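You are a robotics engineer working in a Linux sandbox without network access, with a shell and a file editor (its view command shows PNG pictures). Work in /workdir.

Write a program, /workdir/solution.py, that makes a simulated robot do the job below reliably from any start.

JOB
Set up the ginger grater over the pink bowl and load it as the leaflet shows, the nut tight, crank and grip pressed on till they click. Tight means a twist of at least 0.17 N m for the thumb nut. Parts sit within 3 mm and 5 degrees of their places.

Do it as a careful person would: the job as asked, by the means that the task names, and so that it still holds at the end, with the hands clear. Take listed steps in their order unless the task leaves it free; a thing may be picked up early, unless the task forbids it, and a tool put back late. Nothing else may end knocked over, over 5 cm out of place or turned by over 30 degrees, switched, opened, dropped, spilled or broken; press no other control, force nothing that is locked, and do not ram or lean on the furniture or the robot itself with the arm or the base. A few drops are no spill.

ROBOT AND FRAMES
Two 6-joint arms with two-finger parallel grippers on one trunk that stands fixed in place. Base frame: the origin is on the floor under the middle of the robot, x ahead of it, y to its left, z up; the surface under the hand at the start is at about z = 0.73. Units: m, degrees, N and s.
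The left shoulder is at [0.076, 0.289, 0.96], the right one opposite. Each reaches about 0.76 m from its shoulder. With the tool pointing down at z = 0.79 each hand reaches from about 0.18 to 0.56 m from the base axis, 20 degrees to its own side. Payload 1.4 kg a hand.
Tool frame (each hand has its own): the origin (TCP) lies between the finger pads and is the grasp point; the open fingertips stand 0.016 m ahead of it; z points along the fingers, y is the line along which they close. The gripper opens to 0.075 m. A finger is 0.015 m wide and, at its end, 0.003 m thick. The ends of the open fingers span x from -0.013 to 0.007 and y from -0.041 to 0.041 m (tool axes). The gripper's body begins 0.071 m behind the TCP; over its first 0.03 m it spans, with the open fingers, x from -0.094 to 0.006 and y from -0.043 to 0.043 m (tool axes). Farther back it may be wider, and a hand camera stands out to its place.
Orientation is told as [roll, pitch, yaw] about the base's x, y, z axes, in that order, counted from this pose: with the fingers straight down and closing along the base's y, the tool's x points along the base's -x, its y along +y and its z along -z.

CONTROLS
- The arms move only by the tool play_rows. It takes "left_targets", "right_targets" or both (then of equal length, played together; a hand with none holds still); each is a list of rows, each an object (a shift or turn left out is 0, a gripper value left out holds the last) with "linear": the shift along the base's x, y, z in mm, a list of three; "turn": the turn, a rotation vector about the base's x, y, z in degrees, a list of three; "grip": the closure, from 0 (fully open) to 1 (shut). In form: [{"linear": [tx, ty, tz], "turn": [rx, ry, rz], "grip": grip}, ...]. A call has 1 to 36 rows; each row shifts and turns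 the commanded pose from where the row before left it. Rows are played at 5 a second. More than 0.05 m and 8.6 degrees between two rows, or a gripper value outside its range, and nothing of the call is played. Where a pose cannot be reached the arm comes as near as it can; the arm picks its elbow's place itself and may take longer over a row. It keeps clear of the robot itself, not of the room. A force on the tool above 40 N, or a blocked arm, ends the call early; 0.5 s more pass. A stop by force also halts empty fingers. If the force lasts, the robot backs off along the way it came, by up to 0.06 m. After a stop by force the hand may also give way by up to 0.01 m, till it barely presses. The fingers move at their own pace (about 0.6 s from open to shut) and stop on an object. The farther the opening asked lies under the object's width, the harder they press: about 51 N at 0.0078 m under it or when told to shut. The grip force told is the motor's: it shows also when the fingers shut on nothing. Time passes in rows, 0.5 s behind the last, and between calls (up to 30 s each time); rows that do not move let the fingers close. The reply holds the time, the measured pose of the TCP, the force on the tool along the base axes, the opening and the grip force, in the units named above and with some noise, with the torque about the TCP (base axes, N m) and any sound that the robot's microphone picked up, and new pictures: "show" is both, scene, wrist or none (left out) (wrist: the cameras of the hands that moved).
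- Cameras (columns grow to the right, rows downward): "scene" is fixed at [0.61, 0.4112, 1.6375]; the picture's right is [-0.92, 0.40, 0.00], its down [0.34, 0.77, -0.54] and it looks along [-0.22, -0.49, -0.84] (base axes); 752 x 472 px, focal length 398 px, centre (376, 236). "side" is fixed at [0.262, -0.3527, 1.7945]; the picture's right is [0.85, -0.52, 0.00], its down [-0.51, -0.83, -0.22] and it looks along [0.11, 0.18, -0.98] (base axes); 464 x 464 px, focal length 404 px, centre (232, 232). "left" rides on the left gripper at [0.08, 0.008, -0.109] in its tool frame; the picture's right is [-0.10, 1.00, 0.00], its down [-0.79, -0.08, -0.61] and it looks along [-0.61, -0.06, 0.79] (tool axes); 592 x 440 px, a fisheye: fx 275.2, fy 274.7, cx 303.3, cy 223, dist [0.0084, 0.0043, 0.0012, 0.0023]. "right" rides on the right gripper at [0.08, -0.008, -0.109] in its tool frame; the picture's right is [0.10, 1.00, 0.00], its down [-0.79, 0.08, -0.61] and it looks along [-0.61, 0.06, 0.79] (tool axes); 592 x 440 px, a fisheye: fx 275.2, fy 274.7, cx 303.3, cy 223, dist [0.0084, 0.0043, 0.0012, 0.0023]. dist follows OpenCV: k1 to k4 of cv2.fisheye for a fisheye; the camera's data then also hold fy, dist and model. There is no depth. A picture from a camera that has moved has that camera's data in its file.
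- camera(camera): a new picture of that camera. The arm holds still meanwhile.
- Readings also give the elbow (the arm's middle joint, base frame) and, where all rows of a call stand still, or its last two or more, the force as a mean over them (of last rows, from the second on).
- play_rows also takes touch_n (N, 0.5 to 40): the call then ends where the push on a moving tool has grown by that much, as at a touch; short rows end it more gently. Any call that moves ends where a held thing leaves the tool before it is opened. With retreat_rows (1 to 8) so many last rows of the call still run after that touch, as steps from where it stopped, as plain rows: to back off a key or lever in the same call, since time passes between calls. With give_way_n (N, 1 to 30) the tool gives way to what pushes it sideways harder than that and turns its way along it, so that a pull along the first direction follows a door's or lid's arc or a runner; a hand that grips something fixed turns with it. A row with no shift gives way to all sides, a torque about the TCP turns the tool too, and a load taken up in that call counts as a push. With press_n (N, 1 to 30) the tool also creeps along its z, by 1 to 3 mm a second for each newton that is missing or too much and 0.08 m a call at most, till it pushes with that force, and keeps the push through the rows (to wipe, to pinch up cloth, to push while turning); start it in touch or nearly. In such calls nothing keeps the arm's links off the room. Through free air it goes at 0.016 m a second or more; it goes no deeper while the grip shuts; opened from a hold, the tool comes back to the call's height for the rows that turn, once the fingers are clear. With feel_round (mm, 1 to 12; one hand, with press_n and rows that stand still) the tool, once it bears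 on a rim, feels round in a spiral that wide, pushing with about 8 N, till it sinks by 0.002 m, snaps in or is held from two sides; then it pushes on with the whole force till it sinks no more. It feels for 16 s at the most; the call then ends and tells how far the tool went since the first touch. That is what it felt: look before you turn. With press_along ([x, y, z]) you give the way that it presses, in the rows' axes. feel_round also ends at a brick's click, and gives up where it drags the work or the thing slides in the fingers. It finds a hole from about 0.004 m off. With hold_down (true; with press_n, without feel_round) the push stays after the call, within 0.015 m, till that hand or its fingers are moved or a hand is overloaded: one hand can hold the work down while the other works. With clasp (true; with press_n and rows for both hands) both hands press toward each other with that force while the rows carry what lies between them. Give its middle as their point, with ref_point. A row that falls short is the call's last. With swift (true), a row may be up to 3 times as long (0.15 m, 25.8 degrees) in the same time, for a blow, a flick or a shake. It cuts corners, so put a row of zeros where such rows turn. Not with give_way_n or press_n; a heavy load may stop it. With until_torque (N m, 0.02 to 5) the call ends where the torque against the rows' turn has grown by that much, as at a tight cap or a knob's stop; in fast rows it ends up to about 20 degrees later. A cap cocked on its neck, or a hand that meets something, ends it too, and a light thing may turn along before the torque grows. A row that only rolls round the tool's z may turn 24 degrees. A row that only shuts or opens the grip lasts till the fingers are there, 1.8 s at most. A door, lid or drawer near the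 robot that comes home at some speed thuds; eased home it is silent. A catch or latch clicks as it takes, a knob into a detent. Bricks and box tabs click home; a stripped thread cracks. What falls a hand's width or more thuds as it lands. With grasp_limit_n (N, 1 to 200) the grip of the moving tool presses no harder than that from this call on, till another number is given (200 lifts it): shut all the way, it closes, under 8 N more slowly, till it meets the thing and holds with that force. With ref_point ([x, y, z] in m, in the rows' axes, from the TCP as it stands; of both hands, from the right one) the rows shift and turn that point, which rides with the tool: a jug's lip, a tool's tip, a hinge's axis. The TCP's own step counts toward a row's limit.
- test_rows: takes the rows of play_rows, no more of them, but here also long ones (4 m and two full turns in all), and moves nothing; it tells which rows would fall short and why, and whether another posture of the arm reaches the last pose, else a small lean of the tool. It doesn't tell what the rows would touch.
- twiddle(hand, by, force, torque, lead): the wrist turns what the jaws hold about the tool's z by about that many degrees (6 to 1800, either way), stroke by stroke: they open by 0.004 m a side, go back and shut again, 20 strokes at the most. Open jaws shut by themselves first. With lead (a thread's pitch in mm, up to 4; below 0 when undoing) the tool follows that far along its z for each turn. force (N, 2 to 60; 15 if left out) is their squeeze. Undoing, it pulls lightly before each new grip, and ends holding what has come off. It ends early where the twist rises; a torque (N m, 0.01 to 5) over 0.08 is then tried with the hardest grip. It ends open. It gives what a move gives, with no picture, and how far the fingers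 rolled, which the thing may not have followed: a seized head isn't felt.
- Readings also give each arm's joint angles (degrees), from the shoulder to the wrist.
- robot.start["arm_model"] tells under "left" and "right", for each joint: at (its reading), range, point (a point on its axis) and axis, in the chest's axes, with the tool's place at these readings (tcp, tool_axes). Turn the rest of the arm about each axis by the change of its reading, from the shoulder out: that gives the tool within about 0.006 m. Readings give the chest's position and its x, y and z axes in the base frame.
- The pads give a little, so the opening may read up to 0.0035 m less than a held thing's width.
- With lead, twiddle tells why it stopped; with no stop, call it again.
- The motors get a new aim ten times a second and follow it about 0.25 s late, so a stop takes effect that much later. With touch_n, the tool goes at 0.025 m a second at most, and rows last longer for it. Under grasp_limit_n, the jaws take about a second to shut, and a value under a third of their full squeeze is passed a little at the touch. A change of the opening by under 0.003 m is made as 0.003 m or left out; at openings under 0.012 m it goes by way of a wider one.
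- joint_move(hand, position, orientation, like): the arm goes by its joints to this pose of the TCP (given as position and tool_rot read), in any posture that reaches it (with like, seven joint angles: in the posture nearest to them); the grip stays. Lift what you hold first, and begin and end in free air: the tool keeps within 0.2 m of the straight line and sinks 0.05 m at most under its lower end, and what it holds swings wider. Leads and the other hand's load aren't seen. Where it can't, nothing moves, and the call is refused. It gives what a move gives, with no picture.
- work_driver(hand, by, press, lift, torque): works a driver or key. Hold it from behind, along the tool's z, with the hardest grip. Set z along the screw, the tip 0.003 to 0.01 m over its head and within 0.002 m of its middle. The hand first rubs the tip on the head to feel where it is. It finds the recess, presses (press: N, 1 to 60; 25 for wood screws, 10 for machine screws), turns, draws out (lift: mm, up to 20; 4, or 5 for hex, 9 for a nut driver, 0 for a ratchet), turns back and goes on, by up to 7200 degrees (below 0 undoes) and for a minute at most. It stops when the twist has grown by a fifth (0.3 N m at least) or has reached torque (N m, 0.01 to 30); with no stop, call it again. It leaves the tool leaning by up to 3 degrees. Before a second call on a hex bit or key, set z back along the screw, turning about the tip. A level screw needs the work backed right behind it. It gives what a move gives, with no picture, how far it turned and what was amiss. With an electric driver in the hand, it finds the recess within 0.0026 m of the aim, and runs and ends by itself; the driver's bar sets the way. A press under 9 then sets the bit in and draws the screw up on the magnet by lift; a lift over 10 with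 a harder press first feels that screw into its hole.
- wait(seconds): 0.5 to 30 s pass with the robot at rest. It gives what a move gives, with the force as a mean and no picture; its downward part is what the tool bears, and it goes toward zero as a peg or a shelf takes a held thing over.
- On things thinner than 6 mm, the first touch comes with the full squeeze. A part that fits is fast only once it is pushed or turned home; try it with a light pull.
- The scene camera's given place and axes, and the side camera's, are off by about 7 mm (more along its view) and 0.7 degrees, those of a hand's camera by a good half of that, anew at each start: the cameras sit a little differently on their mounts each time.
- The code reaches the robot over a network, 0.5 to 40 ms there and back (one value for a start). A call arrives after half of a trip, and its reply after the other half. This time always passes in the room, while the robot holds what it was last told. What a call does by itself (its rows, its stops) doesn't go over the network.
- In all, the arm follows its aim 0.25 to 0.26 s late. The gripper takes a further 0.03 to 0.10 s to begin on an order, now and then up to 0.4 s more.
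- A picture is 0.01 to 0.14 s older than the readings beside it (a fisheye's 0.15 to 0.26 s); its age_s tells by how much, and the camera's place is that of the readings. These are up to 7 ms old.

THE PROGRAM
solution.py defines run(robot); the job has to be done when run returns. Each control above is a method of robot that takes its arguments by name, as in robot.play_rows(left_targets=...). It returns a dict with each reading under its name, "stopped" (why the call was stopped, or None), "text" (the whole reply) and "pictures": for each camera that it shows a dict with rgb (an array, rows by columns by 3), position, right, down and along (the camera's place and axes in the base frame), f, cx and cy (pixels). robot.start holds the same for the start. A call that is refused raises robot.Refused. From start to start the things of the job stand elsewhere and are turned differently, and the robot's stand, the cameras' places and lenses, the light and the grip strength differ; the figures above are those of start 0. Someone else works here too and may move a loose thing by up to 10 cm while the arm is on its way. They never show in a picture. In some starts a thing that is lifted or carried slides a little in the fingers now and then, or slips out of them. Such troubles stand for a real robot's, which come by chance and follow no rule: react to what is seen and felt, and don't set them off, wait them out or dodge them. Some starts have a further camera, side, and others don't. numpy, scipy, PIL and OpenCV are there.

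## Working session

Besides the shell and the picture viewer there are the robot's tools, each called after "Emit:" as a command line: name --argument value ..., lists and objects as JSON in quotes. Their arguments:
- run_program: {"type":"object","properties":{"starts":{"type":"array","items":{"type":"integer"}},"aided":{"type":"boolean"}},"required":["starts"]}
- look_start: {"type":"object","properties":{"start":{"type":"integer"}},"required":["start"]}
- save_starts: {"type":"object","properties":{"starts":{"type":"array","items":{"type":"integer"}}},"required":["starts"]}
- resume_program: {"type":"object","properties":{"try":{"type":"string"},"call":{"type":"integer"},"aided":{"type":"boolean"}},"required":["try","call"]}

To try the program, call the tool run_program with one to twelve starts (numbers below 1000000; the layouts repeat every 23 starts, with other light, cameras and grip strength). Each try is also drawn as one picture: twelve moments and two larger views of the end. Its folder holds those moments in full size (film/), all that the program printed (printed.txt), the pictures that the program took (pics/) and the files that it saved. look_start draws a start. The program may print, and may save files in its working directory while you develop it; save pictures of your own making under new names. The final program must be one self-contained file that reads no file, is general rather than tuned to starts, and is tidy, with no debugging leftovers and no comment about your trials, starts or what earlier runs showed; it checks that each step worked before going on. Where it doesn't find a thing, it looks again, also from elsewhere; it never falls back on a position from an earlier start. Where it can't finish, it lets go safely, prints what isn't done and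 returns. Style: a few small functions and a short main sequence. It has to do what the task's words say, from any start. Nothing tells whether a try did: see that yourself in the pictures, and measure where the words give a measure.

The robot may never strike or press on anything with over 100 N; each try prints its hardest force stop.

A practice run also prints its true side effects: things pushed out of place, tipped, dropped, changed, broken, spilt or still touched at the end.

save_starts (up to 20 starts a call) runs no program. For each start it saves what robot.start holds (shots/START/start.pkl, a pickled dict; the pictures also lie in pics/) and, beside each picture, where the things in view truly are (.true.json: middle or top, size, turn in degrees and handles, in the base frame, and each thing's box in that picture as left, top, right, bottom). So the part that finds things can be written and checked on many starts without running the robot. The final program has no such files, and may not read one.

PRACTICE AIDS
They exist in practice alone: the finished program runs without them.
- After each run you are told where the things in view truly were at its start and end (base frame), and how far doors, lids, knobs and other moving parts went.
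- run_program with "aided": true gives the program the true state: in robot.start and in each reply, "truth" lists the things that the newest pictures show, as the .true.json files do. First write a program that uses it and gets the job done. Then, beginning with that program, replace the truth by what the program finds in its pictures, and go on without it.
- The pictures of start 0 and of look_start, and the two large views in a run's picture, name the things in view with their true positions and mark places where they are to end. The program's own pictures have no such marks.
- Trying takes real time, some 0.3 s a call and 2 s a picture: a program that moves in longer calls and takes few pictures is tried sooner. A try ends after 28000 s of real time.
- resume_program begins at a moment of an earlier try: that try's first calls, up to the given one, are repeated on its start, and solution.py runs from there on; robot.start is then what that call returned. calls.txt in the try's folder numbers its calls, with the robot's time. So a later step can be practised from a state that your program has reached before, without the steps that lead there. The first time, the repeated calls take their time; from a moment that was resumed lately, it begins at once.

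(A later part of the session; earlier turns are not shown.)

Emit:
run_program --starts '[14]' --aided true

```text
start 14: the program ran to its end; ended at 212 s after 136 calls; force stops 0; side effects: none; picture: runs/008_start14/film.png
truly, at the start (base frame, m): grater base middle [0.378, 0.079, 0.745], turned -89.0 degrees; catch bowl middle [0.455, 0.298, 0.76], turned 96.0 degrees; grater column middle [0.229, 0.131, 0.765], turned 26.0 degrees; drum housing middle [0.314, -0.349, 0.778], turned -145.0 degrees; grating drum middle [0.242, 0.312, 0.764], turned 93.0 degrees; feed hopper middle [0.411, -0.251, 0.758], turned 25.0 degrees; ginger chunk middle [0.385, 0.429, 0.748], turned 81.0 degrees; ginger chunk middle [0.425, 0.52, 0.748], turned -131.0 degrees; pusher middle [0.416, -0.51, 0.764], turned -77.0 degrees; thumb nut middle [0.31, -0.095, 0.739], turned -9.0 degrees; grater crank middle [0.502, -0.07, 0.74], turned 125.0 degrees; crank grip middle [0.209, -0.234, 0.742], turned 64.0 degrees; drum cradle middle [0.242, 0.321, 0.742], turned -87.0 degrees; leaflet middle [0.693, 0.051, 0.863], turned -89.0 degrees
truly, at the end (base frame, m): grater base middle [0.379, 0.076, 0.745], turned -89.0 degrees; catch bowl middle [0.455, 0.298, 0.76], turned 96.0 degrees; grater column middle [0.229, 0.131, 0.765], turned 26.0 degrees; drum housing middle [0.314, -0.349, 0.778], turned -145.0 degrees; grating drum middle [0.242, 0.312, 0.764], turned 93.0 degrees; feed hopper middle [0.411, -0.251, 0.758], turned 25.0 degrees; ginger chunk middle [0.385, 0.429, 0.748], turned 81.0 degrees; ginger chunk middle [0.425, 0.52, 0.748], turned -131.0 degrees; pusher middle [0.416, -0.51, 0.764], turned -77.0 degrees; thumb nut middle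 [0.31, -0.095, 0.739], turned -9.0 degrees; grater crank middle [0.502, -0.07, 0.74], turned 125.0 degrees; crank grip middle [0.209, -0.234, 0.742], turned 64.0 degrees; drum cradle middle [0.242, 0.321, 0.742], turned -87.0 degrees; leaflet middle [0.693, 0.051, 0.863], turned -89.0 degrees
ght [ 0.378 -0.05   0.75 ] err [2.5 2.7 5.2] [ 0.5 -0.7  0.1] None [0.8, -0.6, 0.0] 0.0 188.8
side [0.3805, -0.0473, 0.7552] [0.5, -0.7, 0.1] F [0.55, 0.19, 0.35] [-0.01, 0.02, -0.03] 0.0 [34.7, 50.8, 0.0, 84.3, 44.1, 90.0, 34.7] None 188.8 []
push [0.3803, -0.0263, 0.7541] [-0.9, -0.2, 0.1] F [-1.42, -3.84, 1.27] [0.06, 0.0, 0.02] 0.0 [37.3, 54.5, 0.0, 77.4, 48.5, 90.9, 37.1] None 191.3 []
{'name': 'grater base', 'centre': [0.378, 0.079, 0.745], 'size': [0.2, 0.14, 0.031], 'yaw': -89.0, 'tilt': 0, 'foot_top_z': [0.73, 0.761]}
push [0.38, -0.025, 0.7547] [-3.8, 0.2, 0.1] F [-0.4, -5.9, 1.91] [0.0, 0.0, -0.01] 0.0 [38.1, 56.5, 0.0, 73.4, 52.5, 92.9, 38.1] None 193.1 []
{'name': 'grater base', 'centre': [0.378, 0.079, 0.745], 'size': [0.2, 0.14, 0.031], 'yaw': -89.0, 'tilt': 0, 'foot_top_z': [0.73, 0.761]}
push [0.3797, -0.0235, 0.7552] [-6.9, 0.7, 0.4] F [-0.81, -8.92, 2.79] [0.01, 0.05, 0.01] 0.0 [39.1, 59.0, 0.0, 68.6, 57.2, 94.9, 38.9] None 194.9 []
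{'name': 'grater base', 'centre': [0.378, 0.079, 0.745], 'size': [0.2, 0.14, 0.031], 'yaw': -89.0, 'tilt': 0, 'foot_top_z': [0.73, 0.761]}
push [0.3792, -0.0206, 0.756] [-14.4, 2.4, 1.1] F [-0.65, -15.59, 3.45] [-0.01, 0.07, 0.07] 0.0 [41.1, 67.1, 0.0, 53.9, 70.1, 99.5, 40.6] None 197.9 []
{'name': 'grater base', 'centre': [0.378, 0.079, 0.745], 'size': [0.2, 0.14, 0.031], 'yaw': -89.0, 'tilt': 0, 'foot_top_z': [0.73, 0.761]}
go right [0.378 0.079 0.825] err [-2.6 -0.1  2. ] [-0.3  0.5 -0.2] None [-1.5, -2.1, 0.4] 0.0 200.9
go right [0.378 0.079 0.775] err [1.5 3.  0.8] [ 0.9 -0.7 -0.3] None [-3.4, -3.8, -0.3] 0.0 202.2
touch [0.3807, 0.0837, 0.7772] [1.0, -0.8, -0.3] F [0.0, -1.2, 0.8] [-0.01, -0.02, 0.03] 0.0 [46.4, 72.8, 0.0, 35.4, 70.4, 89.9, 46.6] stopped in row 3 (right hand): the force on the tool changed by as much as was asked; the commanded pose now lies on the row's line, as far along as the tool got 203.3 ["stopped in row 3 (right hand): the force on the tool changed by as much as was asked; the commanded pose now lies on the row's line, as far along as the tool got"]
press [0.3813, 0.0843, 0.7623] [1.3, -1.0, -0.2] F [0.17, -0.13, 2.35] [0.0, -0.05, 0.01] 0.0 [46.4, 73.4, 0.0, 37.6, 67.3, 89.8, 46.6] None 205.1 []
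drag [0.3847, 0.0713, 0.7567] [22.3, -3.9, 2.2] F [-5.6, 14.9, 7.6] [0.15, -0.06, 0.06] 0.0 [40.6, 54.9, 0.0, 79.4, 28.5, 75.0, 40.0] None 210.4 []
{'name': 'grater base', 'centre': [0.378, 0.079, 0.745], 'size': [0.2, 0.14, 0.031], 'yaw': -89.0, 'tilt': 0, 'foot_top_z': [0.73, 0.761]}
```

```bash
cd /workdir; d=$(ls -d runs/* | tail -1); grep -v '^goj' $d/printed.txt | cut -c1-260 | head -24
```

```text
go right [ 0.4  -0.1   0.77] err [0.4 0.4 1.4] [-0.  -0.1 -0.3] None [-0.6, 0.6, 0.6] 0.0 155.9
above [0.4004, -0.0996, 0.7714] [0.0, -0.1, -0.3] F [-0.43, -0.35, 0.47] [0.07, 0.02, -0.04] 0.0 [27.5, 47.5, 0.0, 86.3, 46.0, 90.1, 27.8] None 155.9 []
down6 [0.4001, -0.1001, 0.7657] [0.0, -0.1, -0.3] F [-1.05, -0.21, 0.82] [0.0, 0.03, -0.01] 0.0 [27.5, 48.2, 0.0, 86.6, 45.2, 90.1, 27.8] None 157.2 []
down6 [0.4007, -0.0997, 0.7591] [0.0, -0.1, -0.3] F [0.16, -0.18, 0.44] [0.02, 0.02, -0.01] 0.0 [27.5, 49.0, 0.0, 86.8, 44.1, 90.1, 27.8] None 158.5 []
down6 [0.4002, -0.1, 0.7533] [0.0, -0.1, -0.3] F [-1.46, -0.49, 0.67] [0.04, 0.0, 0.0] 0.0 [27.5, 49.6, 0.0, 87.1, 43.2, 90.1, 27.8] None 159.9 []
down6 [0.4007, -0.0998, 0.7473] [0.0, -0.1, -0.3] F [-0.81, 0.14, 0.87] [-0.03, 0.02, 0.01] 0.0 [27.5, 50.4, 0.0, 87.2, 42.3, 90.1, 27.8] None 161.2 []
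down6 [0.4009, -0.1, 0.7464] [0.0, -0.2, -0.4] F [-0.78, -0.01, 4.54] [-0.02, -0.01, 0.01] 0.0 [27.5, 50.5, 0.0, 87.2, 42.1, 90.1, 27.8] None 162.6 []
down6 [0.4009, -0.0999, 0.7462] [0.0, -0.1, -0.3] F [-0.59, -0.56, 5.6] [-0.01, -0.03, 0.02] 0.0 [27.5, 50.6, 0.0, 87.1, 42.2, 90.1, 27.8] None 163.9 []
down6 [0.4009, -0.0999, 0.746] [0.0, 0.0, -0.4] F [-2.68, -1.54, 8.73] [-0.01, -0.02, -0.01] 0.0 [27.5, 50.7, 0.0, 87.0, 42.3, 90.1, 27.8] None 165.2 []
down6 [0.4006, -0.0995, 0.7457] [0.0, 0.0, -0.3] F [-1.8, -1.57, 11.56] [-0.06, -0.03, -0.04] 0.0 [27.5, 50.8, 0.0, 87.0, 42.3, 90.0, 27.8] None 166.6 []
down6 [0.4007, -0.0995, 0.7455] [0.0, 0.3, -0.2] F [-3.59, -2.31, 14.24] [-0.02, -0.04, 0.01] 0.0 [27.4, 51.1, 0.0, 86.5, 42.7, 89.9, 27.7] None 167.9 []
down6 [0.4006, -0.0992, 0.7454] [0.0, 0.5, -0.1] F [-2.83, -2.0, 16.79] [-0.06, -0.02, -0.02] 0.0 [27.4, 51.3, 0.0, 86.2, 43.0, 89.7, 27.6] None 169.3 []
still [0.4006, -0.0992, 0.7454] [0.0, 0.5, -0.1] F [-2.97, -2.27, 16.59] [0.0, 0.01, 0.0] 0.0 [27.4, 51.3, 0.0, 86.2, 43.0, 89.7, 27.6] None 170.4 []
still [0.4006, -0.0992, 0.7454] [0.0, 0.5, -0.1] F [-2.83, -2.25, 16.19] [-0.02, -0.01, 0.0] 0.0 [27.4, 51.3, 0.0, 86.2, 43.0, 89.7, 27.6] None 171.5 []
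still [0.4006, -0.0991, 0.7454] [0.0, 0.6, -0.2] F [-3.18, -2.07, 15.96] [0.0, -0.03, 0.02] 0.0 [27.4, 51.3, 0.0, 86.2, 43.0, 89.7, 27.6] None 172.7 []
down24 [0.4005, -0.0989, 0.7446] [0.3, 1.6, -0.1] F [-3.34, -3.06, 27.92] [-0.06, 0.03, 0.0] 0.0 [27.2, 52.1, 0.0, 84.9, 44.2, 89.0, 27.3] None 175.2 []
still [0.4005, -0.0989, 0.7446] [0.3, 1.6, -0.1] F [-3.33, -3.16, 27.06] [-0.03, 0.05, 0.0] 0.0 [27.2, 52.2, 0.0, 84.9, 44.2, 89.0, 27.3] None 176.4 []
still [0.4005, -0.0989, 0.7446] [0.3, 1.6, -0.1] F [-3.41, -3.21, 27.25] [-0.03, 0.01, -0.02] 0.0 [27.2, 52.2, 0.0, 84.9, 44.2, 89.0, 27.3] None 177.5 []
down1 [0.4005, -0.0989, 0.7445] [0.3, 1.6, -0.1] F [-3.76, -3.52, 27.75] [0.0, 0.03, -0.01] 0.0 [27.2, 52.2, 0.0, 84.9, 44.2, 89.0, 27.3] None 178.6 []
y1 [0.4005, -0.0987, 0.7446] [0.2, 1.8, -0.1] F [-3.01, -3.37, 27.8] [-0.03, 0.03, 0.05] 0.0 [27.2, 52.4, 0.0, 84.5, 44.7, 89.0, 27.3] None 179.8 []
y10 [0.4003, -0.0977, 0.7448] [-0.9, 2.4, -0.1] F [-1.24, -4.9, 27.92] [0.07, 0.04, 0.01] 0.0 [27.7, 53.3, 0.0, 82.7, 46.5, 89.7, 27.7] None 181.7 []
up6 [0.4003, -0.0977, 0.745] [-0.9, 2.3, -0.1] F [0.26, -3.61, 24.52] [0.0, 0.16, 0.03] 0.0 [27.7, 53.3, 0.0, 82.7, 46.5, 89.7, 27.7] None 183.1 []
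up6 [0.4003, -0.0977, 0.7452] [-0.9, 2.2, 0.0] F [0.61, -3.12, 21.88] [0.01, 0.16, 0.04] 0.0 [27.7, 53.1, 0.0, 82.9, 46.3, 89.7, 27.7] None 184.4 []
go right [ 0.4  -0.1   0.77] err [ -0.3   1.8 -24.1] [ 0.1 -0.9 -0.1] None [0.2, -1.9, 12.9] 0.0 185.5
```

```bash
cd /workdir; cat >> dev/lib0.py <<'EOF'
K=np.array([80,80,80,10,10,10.])
def jac(h,q):
    p,R=fk(h,q); J=np.zeros((6,6))
    for j in range(6):
        d=np.zeros(6); d[j]=.01; p1,R1=fk(h,q+d)
        J[:3,j]=(p1-p)/np.radians(.01); J[3:,j]=Rot.from_matrix(R1@R.T).as_rotvec()/np.radians(.01)
    return J
def loaded(h,p,R,F,at=(0,0,.012)):
    q=ik(h,p,R); w=np.r_[F,np.cross(R@at,F)]
    return fk(h,q+np.degrees(jac(h,q).T@w/K))
class C(B):
    def __init__(s,robot):
        B.__init__(s,robot); s.cmd={h:s.pose(h) for h in SH}
    def rows(s,h,rows,**kw):
        p,R=s.cmd[h]
        for r in rows:
            p=p+np.array(r.get('linear',[0,0,0]))/1000; R=Rot.from_rotvec(r.get('turn',[0,0,0]),degrees=True).as_matrix()@R
        s.cmd[h]=(p,R); r=B.rows(s,h,rows,**kw)
        if r['stopped']: s.cmd[h]=s.pose(h)
        return r
    def path(s,h,poses,step=.01,astep=4,still=2,**kw):
        rows=[]; a=s.cmd[h]
        for b in poses:
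            d=b[0]-a[0]; w=Rot.from_matrix(b[1]@a[1].T).as_rotvec(degrees=True); a=b
            n=int(max(1,np.ceil(np.linalg.norm(d)/step),np.ceil(np.linalg.norm(w)/astep)))
            rows+=[dict(linear=list(d/n*1000),turn=list(w/n))]*n
        rows+=[{}]*still
        for i in range(0,len(rows),36):
            if s.rows(h,rows[i:i+36],**kw)['stopped']: break
def rep(b,h,tag):
    r=b.last; p,R=b.pose(h); q=ik(h,p,R); qc=ik(h,*b.cmd[h])
    w=-np.linalg.solve(jac(h,q).T,K*np.radians(qc-q))
    print(tag,r[h+'_position'],r[h+'_tool_rot'],'F',r.get(h+'_mean force',r[h+'_contact_force']),r[h+'_torque'],'model',w.round(2),r[h+'_width'],r['stopped'],[l for l in r['text'].split('\n') if not l.startswith(('left','right','chest','t:','stopped'))])
EOF
cat dev/lib0.py - > solution.py <<'EOF'
HOME={'left':([.33,.40,.93],rpy(0,-20,0)),'right':([.33,-.40,.93],rpy(0,-20,0))}
def run(robot):
    b=C(robot); T=dict(b.truth)
    for h in HOME: b.goj(h,*HOME[h])
    t=T['grater base']; c=np.array(t['centre']); Z=rot('z',t['yaw'])
    h='left'; d=Z@[0,-1,0]; R=rpy(0,0,0)@rot('z',0)
    h='right'; d=Z@[-1,0,0]; R=rpy(0,0,20)
    p=c+Z@[.12,-.055,.005]
    b.goj(h,p+[0,0,.1],R,grip=1); b.path(h,[(p,R)]); rep(b,h,'side')
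    print(robot.test_rows(right_targets=[dict(linear=[10,0,0])]))
    print(robot.test_rows(right_targets=[dict(linear=[-250,0,60])]))
    print(robot.test_rows(right_targets=[dict(linear=[250,0,60])]))
    p=p+d*.017
    for f in (5,10,14,18,22,26,30,34):
        b.path(h,[loaded(h,p,R,d*f)]); rep(b,h,f'push{f}')
        if (b.pose(h)[0]-p)@d>.02: break
    f-=4
    b.pic(h,'push'); print(b.truth['grater base'])
    for i in range(5):
        t=b.truth['grater base']; Z=rot('z',t['yaw']); d=Z@[-1,0,0]
        p=np.r_[b.pose(h)[0][:2],p[2]]+d*.025
        if not ok(h,p,R): break
        b.path(h,[loaded(h,p,R,d*f)]); rep(b,h,f'push{f}')
        b.pic(h,'push'); print(b.truth['grater base'])
    p=b.pose(h)[0]
    b.path(h,[(p-d*.02,R),(p+[0,0,.1]-d*.02,R)]); rep(b,h,'free')
    b.save()
EOF
```

```text
(no output)
```

Emit:
run_program --starts '[1]' --aided true

```text
start 1: the program ran to its end; ended at 33 s after 22 calls; force stops 0; side effects: none; picture: runs/009_start1/film.png
truly, at the start (base frame, m): grater base middle [0.328, 0.068, 0.745], turned -91.0 degrees; catch bowl middle [0.542, 0.296, 0.76], turned -111.0 degrees; grater column middle [0.499, 0.0, 0.765], turned 173.0 degrees; drum housing middle [0.602, 0.147, 0.778], turned -72.0 degrees; grating drum middle [0.388, 0.37, 0.764], turned 106.0 degrees; feed hopper middle [0.587, 0.056, 0.758], turned 167.0 degrees; ginger chunk middle [0.372, 0.26, 0.748], turned 57.0 degrees; ginger chunk middle [0.338, 0.213, 0.748], turned -18.0 degrees; pusher middle [0.375, -0.201, 0.764], turned 138.0 degrees; thumb nut middle [0.479, -0.201, 0.739], turned 25.0 degrees; grater crank middle [0.426, -0.129, 0.74], turned 17.0 degrees; crank grip middle [0.427, -0.364, 0.742], turned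 41.0 degrees; drum cradle middle [0.386, 0.379, 0.742], turned -74.0 degrees
truly, at the end (base frame, m): grater base middle [0.38, 0.217, 0.745], turned -126.0 degrees; catch bowl middle [0.542, 0.296, 0.76], turned -111.0 degrees; grater column middle [0.499, 0.0, 0.765], turned 173.0 degrees; drum housing middle [0.602, 0.147, 0.778], turned -72.0 degrees; grating drum middle [0.399, 0.384, 0.764], turned 116.0 degrees; feed hopper middle [0.587, 0.056, 0.758], turned 167.0 degrees; ginger chunk middle [0.429, 0.32, 0.748], turned 54.0 degrees; ginger chunk middle [0.407, 0.335, 0.75], turned -38.0 degrees; pusher middle [0.375, -0.201, 0.764], turned 138.0 degrees; thumb nut middle [0.479, -0.201, 0.739], turned 25.0 degrees; grater crank middle [0.426, -0.129, 0.74], turned 17.0 degrees; crank grip middle [0.427, -0.364, 0.742], turned 41.0 degrees; drum cradle middle [0.394, 0.393, 0.742], turned -62.0 degrees
-0.364, 0.742], 'size': [0.025, 0.025, 0.033], 'yaw': 41.0, 'tilt': 89, 'foot_top_z': [0.729, 0.755]}, {'name': 'drum cradle', 'centre': [0.386, 0.379, 0.742], 'size': [0.09, 0.068, 0.024], 'yaw': -74.0, 'tilt': 0, 'foot_top_z': [0.73, 0.754]}], 'pictures': {}}
push5 [0.275, -0.0351, 0.7539] [0.2, -0.3, 19.5] F [-1.38, -8.84, 3.12] [0.02, 0.03, -0.01] model [ 0.73 -7.38  2.32  0.39  0.04 -0.09] 0.0 None []
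push10 [0.2751, -0.0336, 0.7539] [0.2, -0.5, 19.3] F [-0.92, -13.19, 3.01] [0.05, -0.02, -0.08] model [  0.68 -11.12   2.17   0.07   0.08  -0.1 ] 0.0 None []
push14 [0.2739, -0.0286, 0.7563] [1.4, -0.5, 19.1] F [-1.01, -15.16, 4.28] [-0.06, -0.06, -0.12] model [  0.28 -14.36   3.1    0.01   0.12  -0.13] 0.0 None []
push18 [0.2708, -0.0143, 0.7598] [4.4, -0.9, 19.1] F [-2.13, -16.16, 4.22] [-0.19, 0.0, -0.14] model [ -0.92 -15.42   3.69  -0.23   0.11  -0.11] 0.0 None []
push22 [0.2672, 0.0119, 0.7612] [9.8, -2.3, 19.4] F [-4.18, -15.49, 0.04] [-0.17, 0.07, -0.05] model [ -3.03 -14.58   1.15  -0.33  -0.05  -0.09] 0.0 None []
{'name': 'grater base', 'centre': [0.333, 0.104, 0.746], 'size': [0.2, 0.14, 0.031], 'yaw': -100.0, 'tilt': 0, 'foot_top_z': [0.73, 0.761]}
push18 [0.2671, 0.0514, 0.7615] [3.8, 0.2, 19.7] F [-6.05, -18.12, 3.44] [-0.62, 0.09, 0.03] model [ -3.44 -16.32   3.46  -0.17   0.28  -0.03] 0.0 None []
{'name': 'grater base', 'centre': [0.34, 0.135, 0.746], 'size': [0.2, 0.14, 0.031], 'yaw': -107.0, 'tilt': 0, 'foot_top_z': [0.73, 0.761]}
push18 [0.2706, 0.0866, 0.7626] [2.9, 0.1, 19.6] F [-8.48, -19.61, 3.06] [-0.24, 0.12, -0.05] model [ -6.88 -18.25   3.52   0.28  -0.1   -0.15] 0.0 None []
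{'name': 'grater base', 'centre': [0.351, 0.163, 0.746], 'size': [0.2, 0.14, 0.031], 'yaw': -112.0, 'tilt': 0, 'foot_top_z': [0.73, 0.761]}
push18 [0.2753, 0.1196, 0.7632] [2.7, 0.6, 19.9] F [-8.04, -16.34, 3.02] [-0.07, 0.02, -0.1] model [-2.46 -9.05  3.43 -1.91  1.4   0.3 ] 0.0 None []
{'name': 'grater base', 'centre': [0.363, 0.188, 0.745], 'size': [0.2, 0.14, 0.031], 'yaw': -118.0, 'tilt': 0, 'foot_top_z': [0.73, 0.761]}
push18 [0.2824, 0.1488, 0.7633] [1.8, 0.3, 19.7] F [-11.0, -18.46, 3.21] [-0.27, 0.12, 0.0] model [ 4.54  7.76  4.71 -5.84  3.37  0.87] 0.0 None []
{'name': 'grater base', 'centre': [0.375, 0.209, 0.746], 'size': [0.2, 0.14, 0.031], 'yaw': -124.0, 'tilt': 0, 'foot_top_z': [0.73, 0.761]}
free [0.2743, 0.1314, 0.8664] [0.2, -0.1, 19.9] F [-1.06, -1.74, 0.48] [0.02, -0.01, 0.0] model [ 95.71 164.6   54.99 -39.01  20.79   5.5 ] 0.0 None []
```

```bash
cd /workdir; d=$(ls -d runs/* | tail -1); grep -v '^goj' $d/printed.txt | cut -c1-500 | head -7
```

```text
side [0.271, -0.0489, 0.7526] [0.4, 0.0, 20.0] F [0.27, 0.26, 1.12] [0.03, 0.03, -0.04] model [ 0.89  1.28  1.4  -0.29  0.26  0.03] 0.0 None []
{'stopped': None, 'text': 'every row is in reach', 'every row is in reach': '', 'truth': [{'name': 'grater base', 'centre': [0.328, 0.068, 0.745], 'size': [0.2, 0.14, 0.031], 'yaw': -91.0, 'tilt': 0, 'foot_top_z': [0.73, 0.761]}, {'name': 'catch bowl', 'centre': [0.542, 0.296, 0.76], 'size': [0.128, 0.128, 0.061], 'yaw': -111.0, 'tilt': 0, 'foot_top_z': [0.73, 0.791]}, {'name': 'grater column', 'centre': [0.499, 0.0, 0.765], 'size': [0.036, 0.106, 0.07], 'yaw': 173.0, 'tilt': 0, 'foot_top_z': [0
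{'stopped': None, 'text': "right hand would fall short: row 1 (row 1: the arm would meet the robot's body; short by 0.167 m and 0.0 degrees; no clear posture reaches the last pose from here)", 'right hand would fall short': "row 1 (row 1: the arm would meet the robot's body; short by 0.167 m and 0.0 degrees; no clear posture reaches the last pose from here)", 'truth': [{'name': 'grater base', 'centre': [0.328, 0.068, 0.745], 'size': [0.2, 0.14, 0.031], 'yaw': -91.0, 'tilt': 0, 'foot_top_z': [0.7
{'stopped': None, 'text': 'right hand would fall short: row 1 (row 1: joint 4 at its end (1 is at the shoulder); short by 0.045 m and 0.0 degrees; no clear posture reaches the last pose from here; it does with the tool turned by [14.0, -6.0, 0.0] degrees about the base axes)', 'right hand would fall short': 'row 1 (row 1: joint 4 at its end (1 is at the shoulder); short by 0.045 m and 0.0 degrees; no clear posture reaches the last pose from here; it does with the tool turned by [14.0, -6.0, 0.0]
push5 [0.275, -0.0351, 0.7539] [0.2, -0.3, 19.5] F [-1.38, -8.84, 3.12] [0.02, 0.03, -0.01] model [ 0.73 -7.38  2.32  0.39  0.04 -0.09] 0.0 None []
push10 [0.2751, -0.0336, 0.7539] [0.2, -0.5, 19.3] F [-0.92, -13.19, 3.01] [0.05, -0.02, -0.08] model [  0.68 -11.12   2.17   0.07   0.08  -0.1 ] 0.0 None []
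push14 [0.2739, -0.0286, 0.7563] [1.4, -0.5, 19.1] F [-1.01, -15.16, 4.28] [-0.06, -0.06, -0.12] model [  0.28 -14.36   3.1    0.01   0.12  -0.13] 0.0 None []
```

```bash
cd /workdir; cat dev/lib0.py - > solution.py <<'EOF'
def run(robot):
    b=C(robot)
    V={'A':(45,.33,1.02,18),'B':(0,.33,1.02,18),'C':(-35,.30,1.02,12),'D':(10,.25,1.0,0)}
    for k in robot.start['pictures']:
        p=dict(robot.start['pictures'][k]); p.update(tag='start',cam=k,truth=robot.start['truth'],read={k:v for k,v in robot.start.items() if k not in('pictures','truth','arm_model')}); b.pics.append(p)
    for i,pair in enumerate(('DD','AC','BB','CA')):
        for h,k in zip(('left','right'),pair) if pair!='AC' else (('right','C'),('left','A')):
            az,r,z,tilt=V[k]; az*=1 if h=='right' else -1
            p=SH[h]+rot('z',az)@[r,0,z-.96]
            b.goj(h,p,tool(h,p,tilt,0),grip=[0,1,.5,1][i],still=1)
        for h,k in zip(('left','right'),pair): b.pic(h,k)
        if pair in('AC','CA'): b.pic('scene',pair)
    b.save()
EOF
sed -i "s/^        print('goj'/        if 0: print('goj'/" solution.py
```

```text
(no output)
```

Emit:
run_program --starts '[0,3,8,9,12,15]' --aided true

```text
start 0: the program ran to its end; ended at 20 s after 18 calls; force stops 0; side effects: none; picture: runs/010_start0/film.png
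truly, at the start (base frame, m): grater base middle [0.462, -0.01, 0.745], turned 8.0 degrees; catch bowl middle [0.605, 0.185, 0.76], turned 108.0 degrees; grater column middle [0.667, -0.059, 0.765], turned -173.0 degrees; drum housing middle [0.602, -0.198, 0.778], turned -95.0 degrees; grating drum middle [0.365, 0.166, 0.764], turned 98.0 degrees; feed hopper middle [0.52, -0.355, 0.758], turned 180.0 degrees; ginger chunk middle [0.449, 0.218, 0.748], turned 70.0 degrees; ginger chunk middle [0.487, 0.151, 0.748], turned -65.0 degrees; pusher middle [0.552, -0.424, 0.764], turned 57.0 degrees; thumb nut middle [0.477, -0.558, 0.739], turned -2.0 degrees; grater crank middle [0.435, -0.243, 0.74], turned 63.0 degrees; crank grip middle [0.386, -0.411, 0.742], turned 21.0 degrees; drum cradle middle [0.363, 0.175, 0.742], turned -82.0 degrees
truly, at the end (base frame, m): grater base middle [0.462, -0.01, 0.745], turned 8.0 degrees; catch bowl middle [0.605, 0.185, 0.76], turned 108.0 degrees; grater column middle [0.667, -0.059, 0.765], turned -173.0 degrees; drum housing middle [0.602, -0.198, 0.778], turned -95.0 degrees; grating drum middle [0.365, 0.166, 0.764], turned 98.0 degrees; feed hopper middle [0.52, -0.355, 0.758], turned 180.0 degrees; ginger chunk middle [0.449, 0.218, 0.748], turned 70.0 degrees; ginger chunk middle [0.487, 0.151, 0.748], turned -65.0 degrees; pusher middle [0.552, -0.424, 0.764], turned 57.0 degrees; thumb nut middle [0.477, -0.558, 0.739], turned -2.0 degrees; grater crank middle [0.435, -0.243, 0.74], turned 63.0 degrees; crank grip middle [0.386, -0.411, 0.742], turned 21.0 degrees; drum cradle middle [0.363, 0.175, 0.742], turned -82.0 degrees

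start 3: the program ran to its end; ended at 20 s after 18 calls; force stops 0; side effects: none; picture: runs/010_start3/film.png
truly, at the start (base frame, m): grater base middle [0.529, -0.121, 0.745], turned 172.0 degrees; catch bowl middle [0.545, 0.14, 0.76], turned 159.0 degrees; grater column middle [0.351, -0.222, 0.765], turned -10.0 degrees; drum housing middle [0.627, -0.306, 0.778], turned -30.0 degrees; grating drum middle [0.386, 0.14, 0.764], turned 77.0 degrees; feed hopper middle [0.5, -0.605, 0.758], turned -133.0 degrees; ginger chunk middle [0.359, 0.024, 0.748], turned -36.0 degrees; ginger chunk middle [0.405, 0.314, 0.748], turned 85.0 degrees; pusher middle [0.37, -0.46, 0.764], turned 171.0 degrees; thumb nut middle [0.66, -0.492, 0.739], turned 46.0 degrees; grater crank middle [0.492, -0.318, 0.74], turned 137.0 degrees; crank grip middle [0.553, -0.474, 0.742], turned 151.0 degrees; drum cradle middle [0.389, 0.15, 0.742], turned -103.0 degrees
truly, at the end (base frame, m): grater base middle [0.529, -0.121, 0.745], turned 172.0 degrees; catch bowl middle [0.545, 0.14, 0.76], turned 159.0 degrees; grater column middle [0.351, -0.222, 0.765], turned -10.0 degrees; drum housing middle [0.627, -0.306, 0.778], turned -30.0 degrees; grating drum middle [0.386, 0.14, 0.764], turned 77.0 degrees; feed hopper middle [0.5, -0.605, 0.758], turned -133.0 degrees; ginger chunk middle [0.359, 0.024, 0.748], turned -36.0 degrees; ginger chunk middle [0.405, 0.314, 0.748], turned 85.0 degrees; pusher middle [0.37, -0.46, 0.764], turned 171.0 degrees; thumb nut middle [0.66, -0.492, 0.739], turned 46.0 degrees; grater crank middle [0.492, -0.318, 0.74], turned 137.0 degrees; crank grip middle [0.553, -0.474, 0.742], turned 151.0 degrees; drum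 cradle middle [0.389, 0.15, 0.742], turned -103.0 degrees

start 8: the program ran to its end; ended at 19 s after 18 calls; force stops 0; side effects: none; picture: runs/010_start8/film.png
truly, at the start (base frame, m): grater base middle [0.587, -0.201, 0.745], turned 44.0 degrees; catch bowl middle [0.609, 0.03, 0.76], turned 10.0 degrees; grater column middle [0.339, -0.213, 0.765], turned 9.0 degrees; drum housing middle [0.402, -0.359, 0.778], turned 102.0 degrees; grating drum middle [0.48, 0.032, 0.764], turned 94.0 degrees; feed hopper middle [0.7, -0.464, 0.758], turned -158.0 degrees; ginger chunk middle [0.439, 0.221, 0.748], turned -153.0 degrees; ginger chunk middle [0.377, 0.117, 0.748], turned 81.0 degrees; pusher middle [0.403, -0.55, 0.764], turned -24.0 degrees; thumb nut middle [0.421, -0.181, 0.739], turned 103.0 degrees; grater crank middle [0.509, -0.415, 0.74], turned 88.0 degrees; crank grip middle [0.418, -0.476, 0.742], turned -151.0 degrees
truly, at the end (base frame, m): grater base middle [0.587, -0.201, 0.745], turned 44.0 degrees; catch bowl middle [0.609, 0.03, 0.76], turned 10.0 degrees; grater column middle [0.339, -0.213, 0.765], turned 9.0 degrees; drum housing middle [0.402, -0.359, 0.778], turned 102.0 degrees; grating drum middle [0.48, 0.032, 0.764], turned 94.0 degrees; feed hopper middle [0.7, -0.464, 0.758], turned -158.0 degrees; ginger chunk middle [0.439, 0.221, 0.748], turned -153.0 degrees; ginger chunk middle [0.377, 0.117, 0.748], turned 81.0 degrees; pusher middle [0.403, -0.55, 0.764], turned -24.0 degrees; thumb nut middle [0.421, -0.181, 0.739], turned 103.0 degrees; grater crank middle [0.509, -0.415, 0.74], turned 88.0 degrees; crank grip middle [0.418, -0.476, 0.742], turned -151.0 degrees; drum cradle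 middle [0.48, 0.042, 0.742], turned -86.0 degrees

start 9: the program ran to its end; ended at 20 s after 18 calls; force stops 0; side effects: none; picture: runs/010_start9/film.png
truly, at the start (base frame, m): grater base middle [0.479, 0.054, 0.745], turned 15.0 degrees; catch bowl middle [0.552, 0.291, 0.76], turned 167.0 degrees; grater column middle [0.687, 0.073, 0.765], turned 140.0 degrees; drum housing middle [0.507, -0.124, 0.778], turned 38.0 degrees; grating drum middle [0.422, 0.237, 0.764], turned 95.0 degrees; feed hopper middle [0.644, -0.088, 0.758], turned 83.0 degrees; ginger chunk middle [0.665, 0.273, 0.748], turned 76.0 degrees; ginger chunk middle [0.672, 0.339, 0.748], turned -54.0 degrees; pusher middle [0.399, -0.319, 0.764], turned 121.0 degrees; thumb nut middle [0.468, -0.216, 0.739], turned -148.0 degrees; grater crank middle [0.774, -0.304, 0.74], turned 92.0 degrees; crank grip middle [0.555, -0.297, 0.742], turned -34.0 degrees; drum cradle middle [0.421, 0.247, 0.742], turned -85.0 degrees
truly, at the end (base frame, m): grater base middle [0.479, 0.054, 0.745], turned 15.0 degrees; catch bowl middle [0.552, 0.291, 0.76], turned 167.0 degrees; grater column middle [0.687, 0.073, 0.765], turned 140.0 degrees; drum housing middle [0.507, -0.124, 0.778], turned 38.0 degrees; grating drum middle [0.422, 0.237, 0.764], turned 95.0 degrees; feed hopper middle [0.644, -0.088, 0.758], turned 83.0 degrees; ginger chunk middle [0.665, 0.273, 0.748], turned 76.0 degrees; ginger chunk middle [0.672, 0.339, 0.748], turned -54.0 degrees; pusher middle [0.399, -0.319, 0.764], turned 121.0 degrees; thumb nut middle [0.468, -0.216, 0.739], turned -148.0 degrees; grater crank middle [0.774, -0.304, 0.74], turned 92.0 degrees; crank grip middle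 [0.555, -0.297, 0.742], turned -34.0 degrees; drum cradle middle [0.421, 0.247, 0.742], turned -85.0 degrees

start 12: the program ran to its end; ended at 23 s after 18 calls; force stops 0; side effects: none; picture: runs/010_start12/film.png
truly, at the start (base frame, m): grater base middle [0.314, -0.065, 0.745], turned -139.0 degrees; catch bowl middle [0.517, 0.066, 0.76], turned 4.0 degrees; grater column middle [0.247, -0.318, 0.765], turned 35.0 degrees; drum housing middle [0.511, -0.307, 0.778], turned 79.0 degrees; grating drum middle [0.393, 0.21, 0.764], turned 94.0 degrees; feed hopper middle [0.631, -0.495, 0.758], turned 117.0 degrees; ginger chunk middle [0.271, 0.215, 0.748], turned 103.0 degrees; ginger chunk middle [0.557, 0.303, 0.748], turned -171.0 degrees; pusher middle [0.409, -0.431, 0.764], turned -115.0 degrees; thumb nut middle [0.325, -0.378, 0.739], turned 123.0 degrees; grater crank middle [0.507, -0.408, 0.74], turned -6.0 degrees; crank grip middle [0.403, -0.567, 0.742], turned -13.0 degrees; drum cradle middle [0.392, 0.22, 0.742], turned -86.0 degrees
truly, at the end (base frame, m): grater base middle [0.314, -0.065, 0.745], turned -139.0 degrees; catch bowl middle [0.517, 0.066, 0.76], turned 4.0 degrees; grater column middle [0.247, -0.318, 0.765], turned 35.0 degrees; drum housing middle [0.511, -0.307, 0.778], turned 79.0 degrees; grating drum middle [0.393, 0.21, 0.764], turned 94.0 degrees; feed hopper middle [0.631, -0.495, 0.758], turned 117.0 degrees; ginger chunk middle [0.271, 0.215, 0.748], turned 103.0 degrees; ginger chunk middle [0.557, 0.303, 0.748], turned -171.0 degrees; pusher middle [0.409, -0.431, 0.764], turned -115.0 degrees; thumb nut middle [0.325, -0.378, 0.739], turned 123.0 degrees; grater crank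 middle [0.507, -0.408, 0.74], turned -6.0 degrees; crank grip middle [0.403, -0.567, 0.742], turned -13.0 degrees; drum cradle middle [0.392, 0.22, 0.742], turned -86.0 degrees

start 15: the program ran to its end; ended at 20 s after 18 calls; force stops 0; side effects: none; picture: runs/010_start15/film.png
truly, at the start (base frame, m): grater base middle [0.438, 0.086, 0.745], turned -152.0 degrees; catch bowl middle [0.591, -0.075, 0.76], turned -80.0 degrees; grater column middle [0.358, -0.083, 0.765], turned -136.0 degrees; drum housing middle [0.517, -0.224, 0.778], turned 133.0 degrees; grating drum middle [0.74, 0.228, 0.764], turned 36.0 degrees; feed hopper middle [0.428, -0.364, 0.758], turned 60.0 degrees; ginger chunk middle [0.629, 0.142, 0.748], turned -41.0 degrees; ginger chunk middle [0.603, 0.307, 0.748], turned -175.0 degrees; pusher middle [0.304, -0.36, 0.764], turned 130.0 degrees; thumb nut middle [0.408, -0.204, 0.739], turned 86.0 degrees; grater crank middle [0.26, -0.179, 0.74], turned 17.0 degrees; crank grip middle [0.183, -0.261, 0.742], turned -23.0 degrees
truly, at the end (base frame, m): grater base middle [0.438, 0.086, 0.745], turned -152.0 degrees; catch bowl middle [0.591, -0.075, 0.76], turned -80.0 degrees; grater column middle [0.358, -0.083, 0.765], turned -136.0 degrees; drum housing middle [0.517, -0.224, 0.778], turned 133.0 degrees; grating drum middle [0.74, 0.228, 0.764], turned 36.0 degrees; feed hopper middle [0.428, -0.364, 0.758], turned 60.0 degrees; ginger chunk middle [0.629, 0.142, 0.748], turned -41.0 degrees; ginger chunk middle [0.603, 0.307, 0.748], turned -175.0 degrees; pusher middle [0.304, -0.36, 0.764], turned 130.0 degrees; thumb nut middle [0.408, -0.204, 0.739], turned 86.0 degrees; grater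 crank middle [0.26, -0.179, 0.74], turned 17.0 degrees; crank grip middle [0.183, -0.261, 0.742], turned -23.0 degrees
```

```bash
cd /workdir; ls -l --time-style=full-iso runs/*/pics.pkl | tail -6; df -h . | tail -1
```

```text
-rw-r--r-- 1 agent agent 11692230 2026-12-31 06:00:58.008423756 +0000 runs/010_start0/pics.pkl
-rw-r--r-- 1 agent agent 11692526 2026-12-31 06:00:59.300423810 +0000 runs/010_start12/pics.pkl
-rw-r--r-- 1 agent agent 11692240 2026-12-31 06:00:58.364423771 +0000 runs/010_start15/pics.pkl
-rw-r--r-- 1 agent agent 11692231 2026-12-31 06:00:57.148423720 +0000 runs/010_start3/pics.pkl
-rw-r--r-- 1 agent agent 11692105 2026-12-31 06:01:09.824424254 +0000 runs/010_start8/pics.pkl
-rw-r--r-- 1 agent agent 11692238 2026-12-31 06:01:08.484424198 +0000 runs/010_start9/pics.pkl
/dev/vda        252G  1.9G   80G   3% /
```

```bash
cd /workdir/dev;  python3 -c "
from vw import *
ims=[]
for s,tags in((9,'BC'),(15,'DA'),(8,'BA')):
    P=pickle.load(open(f'../runs/010_start{s}/pics.pkl','rb'))
    ims+=[p['rgb'][::-1,::-1,::-1] for p in P if p['tag'] in list(tags) and p['cam']=='right']
sheet(ims,2)
"
```

```text
(no output)
```

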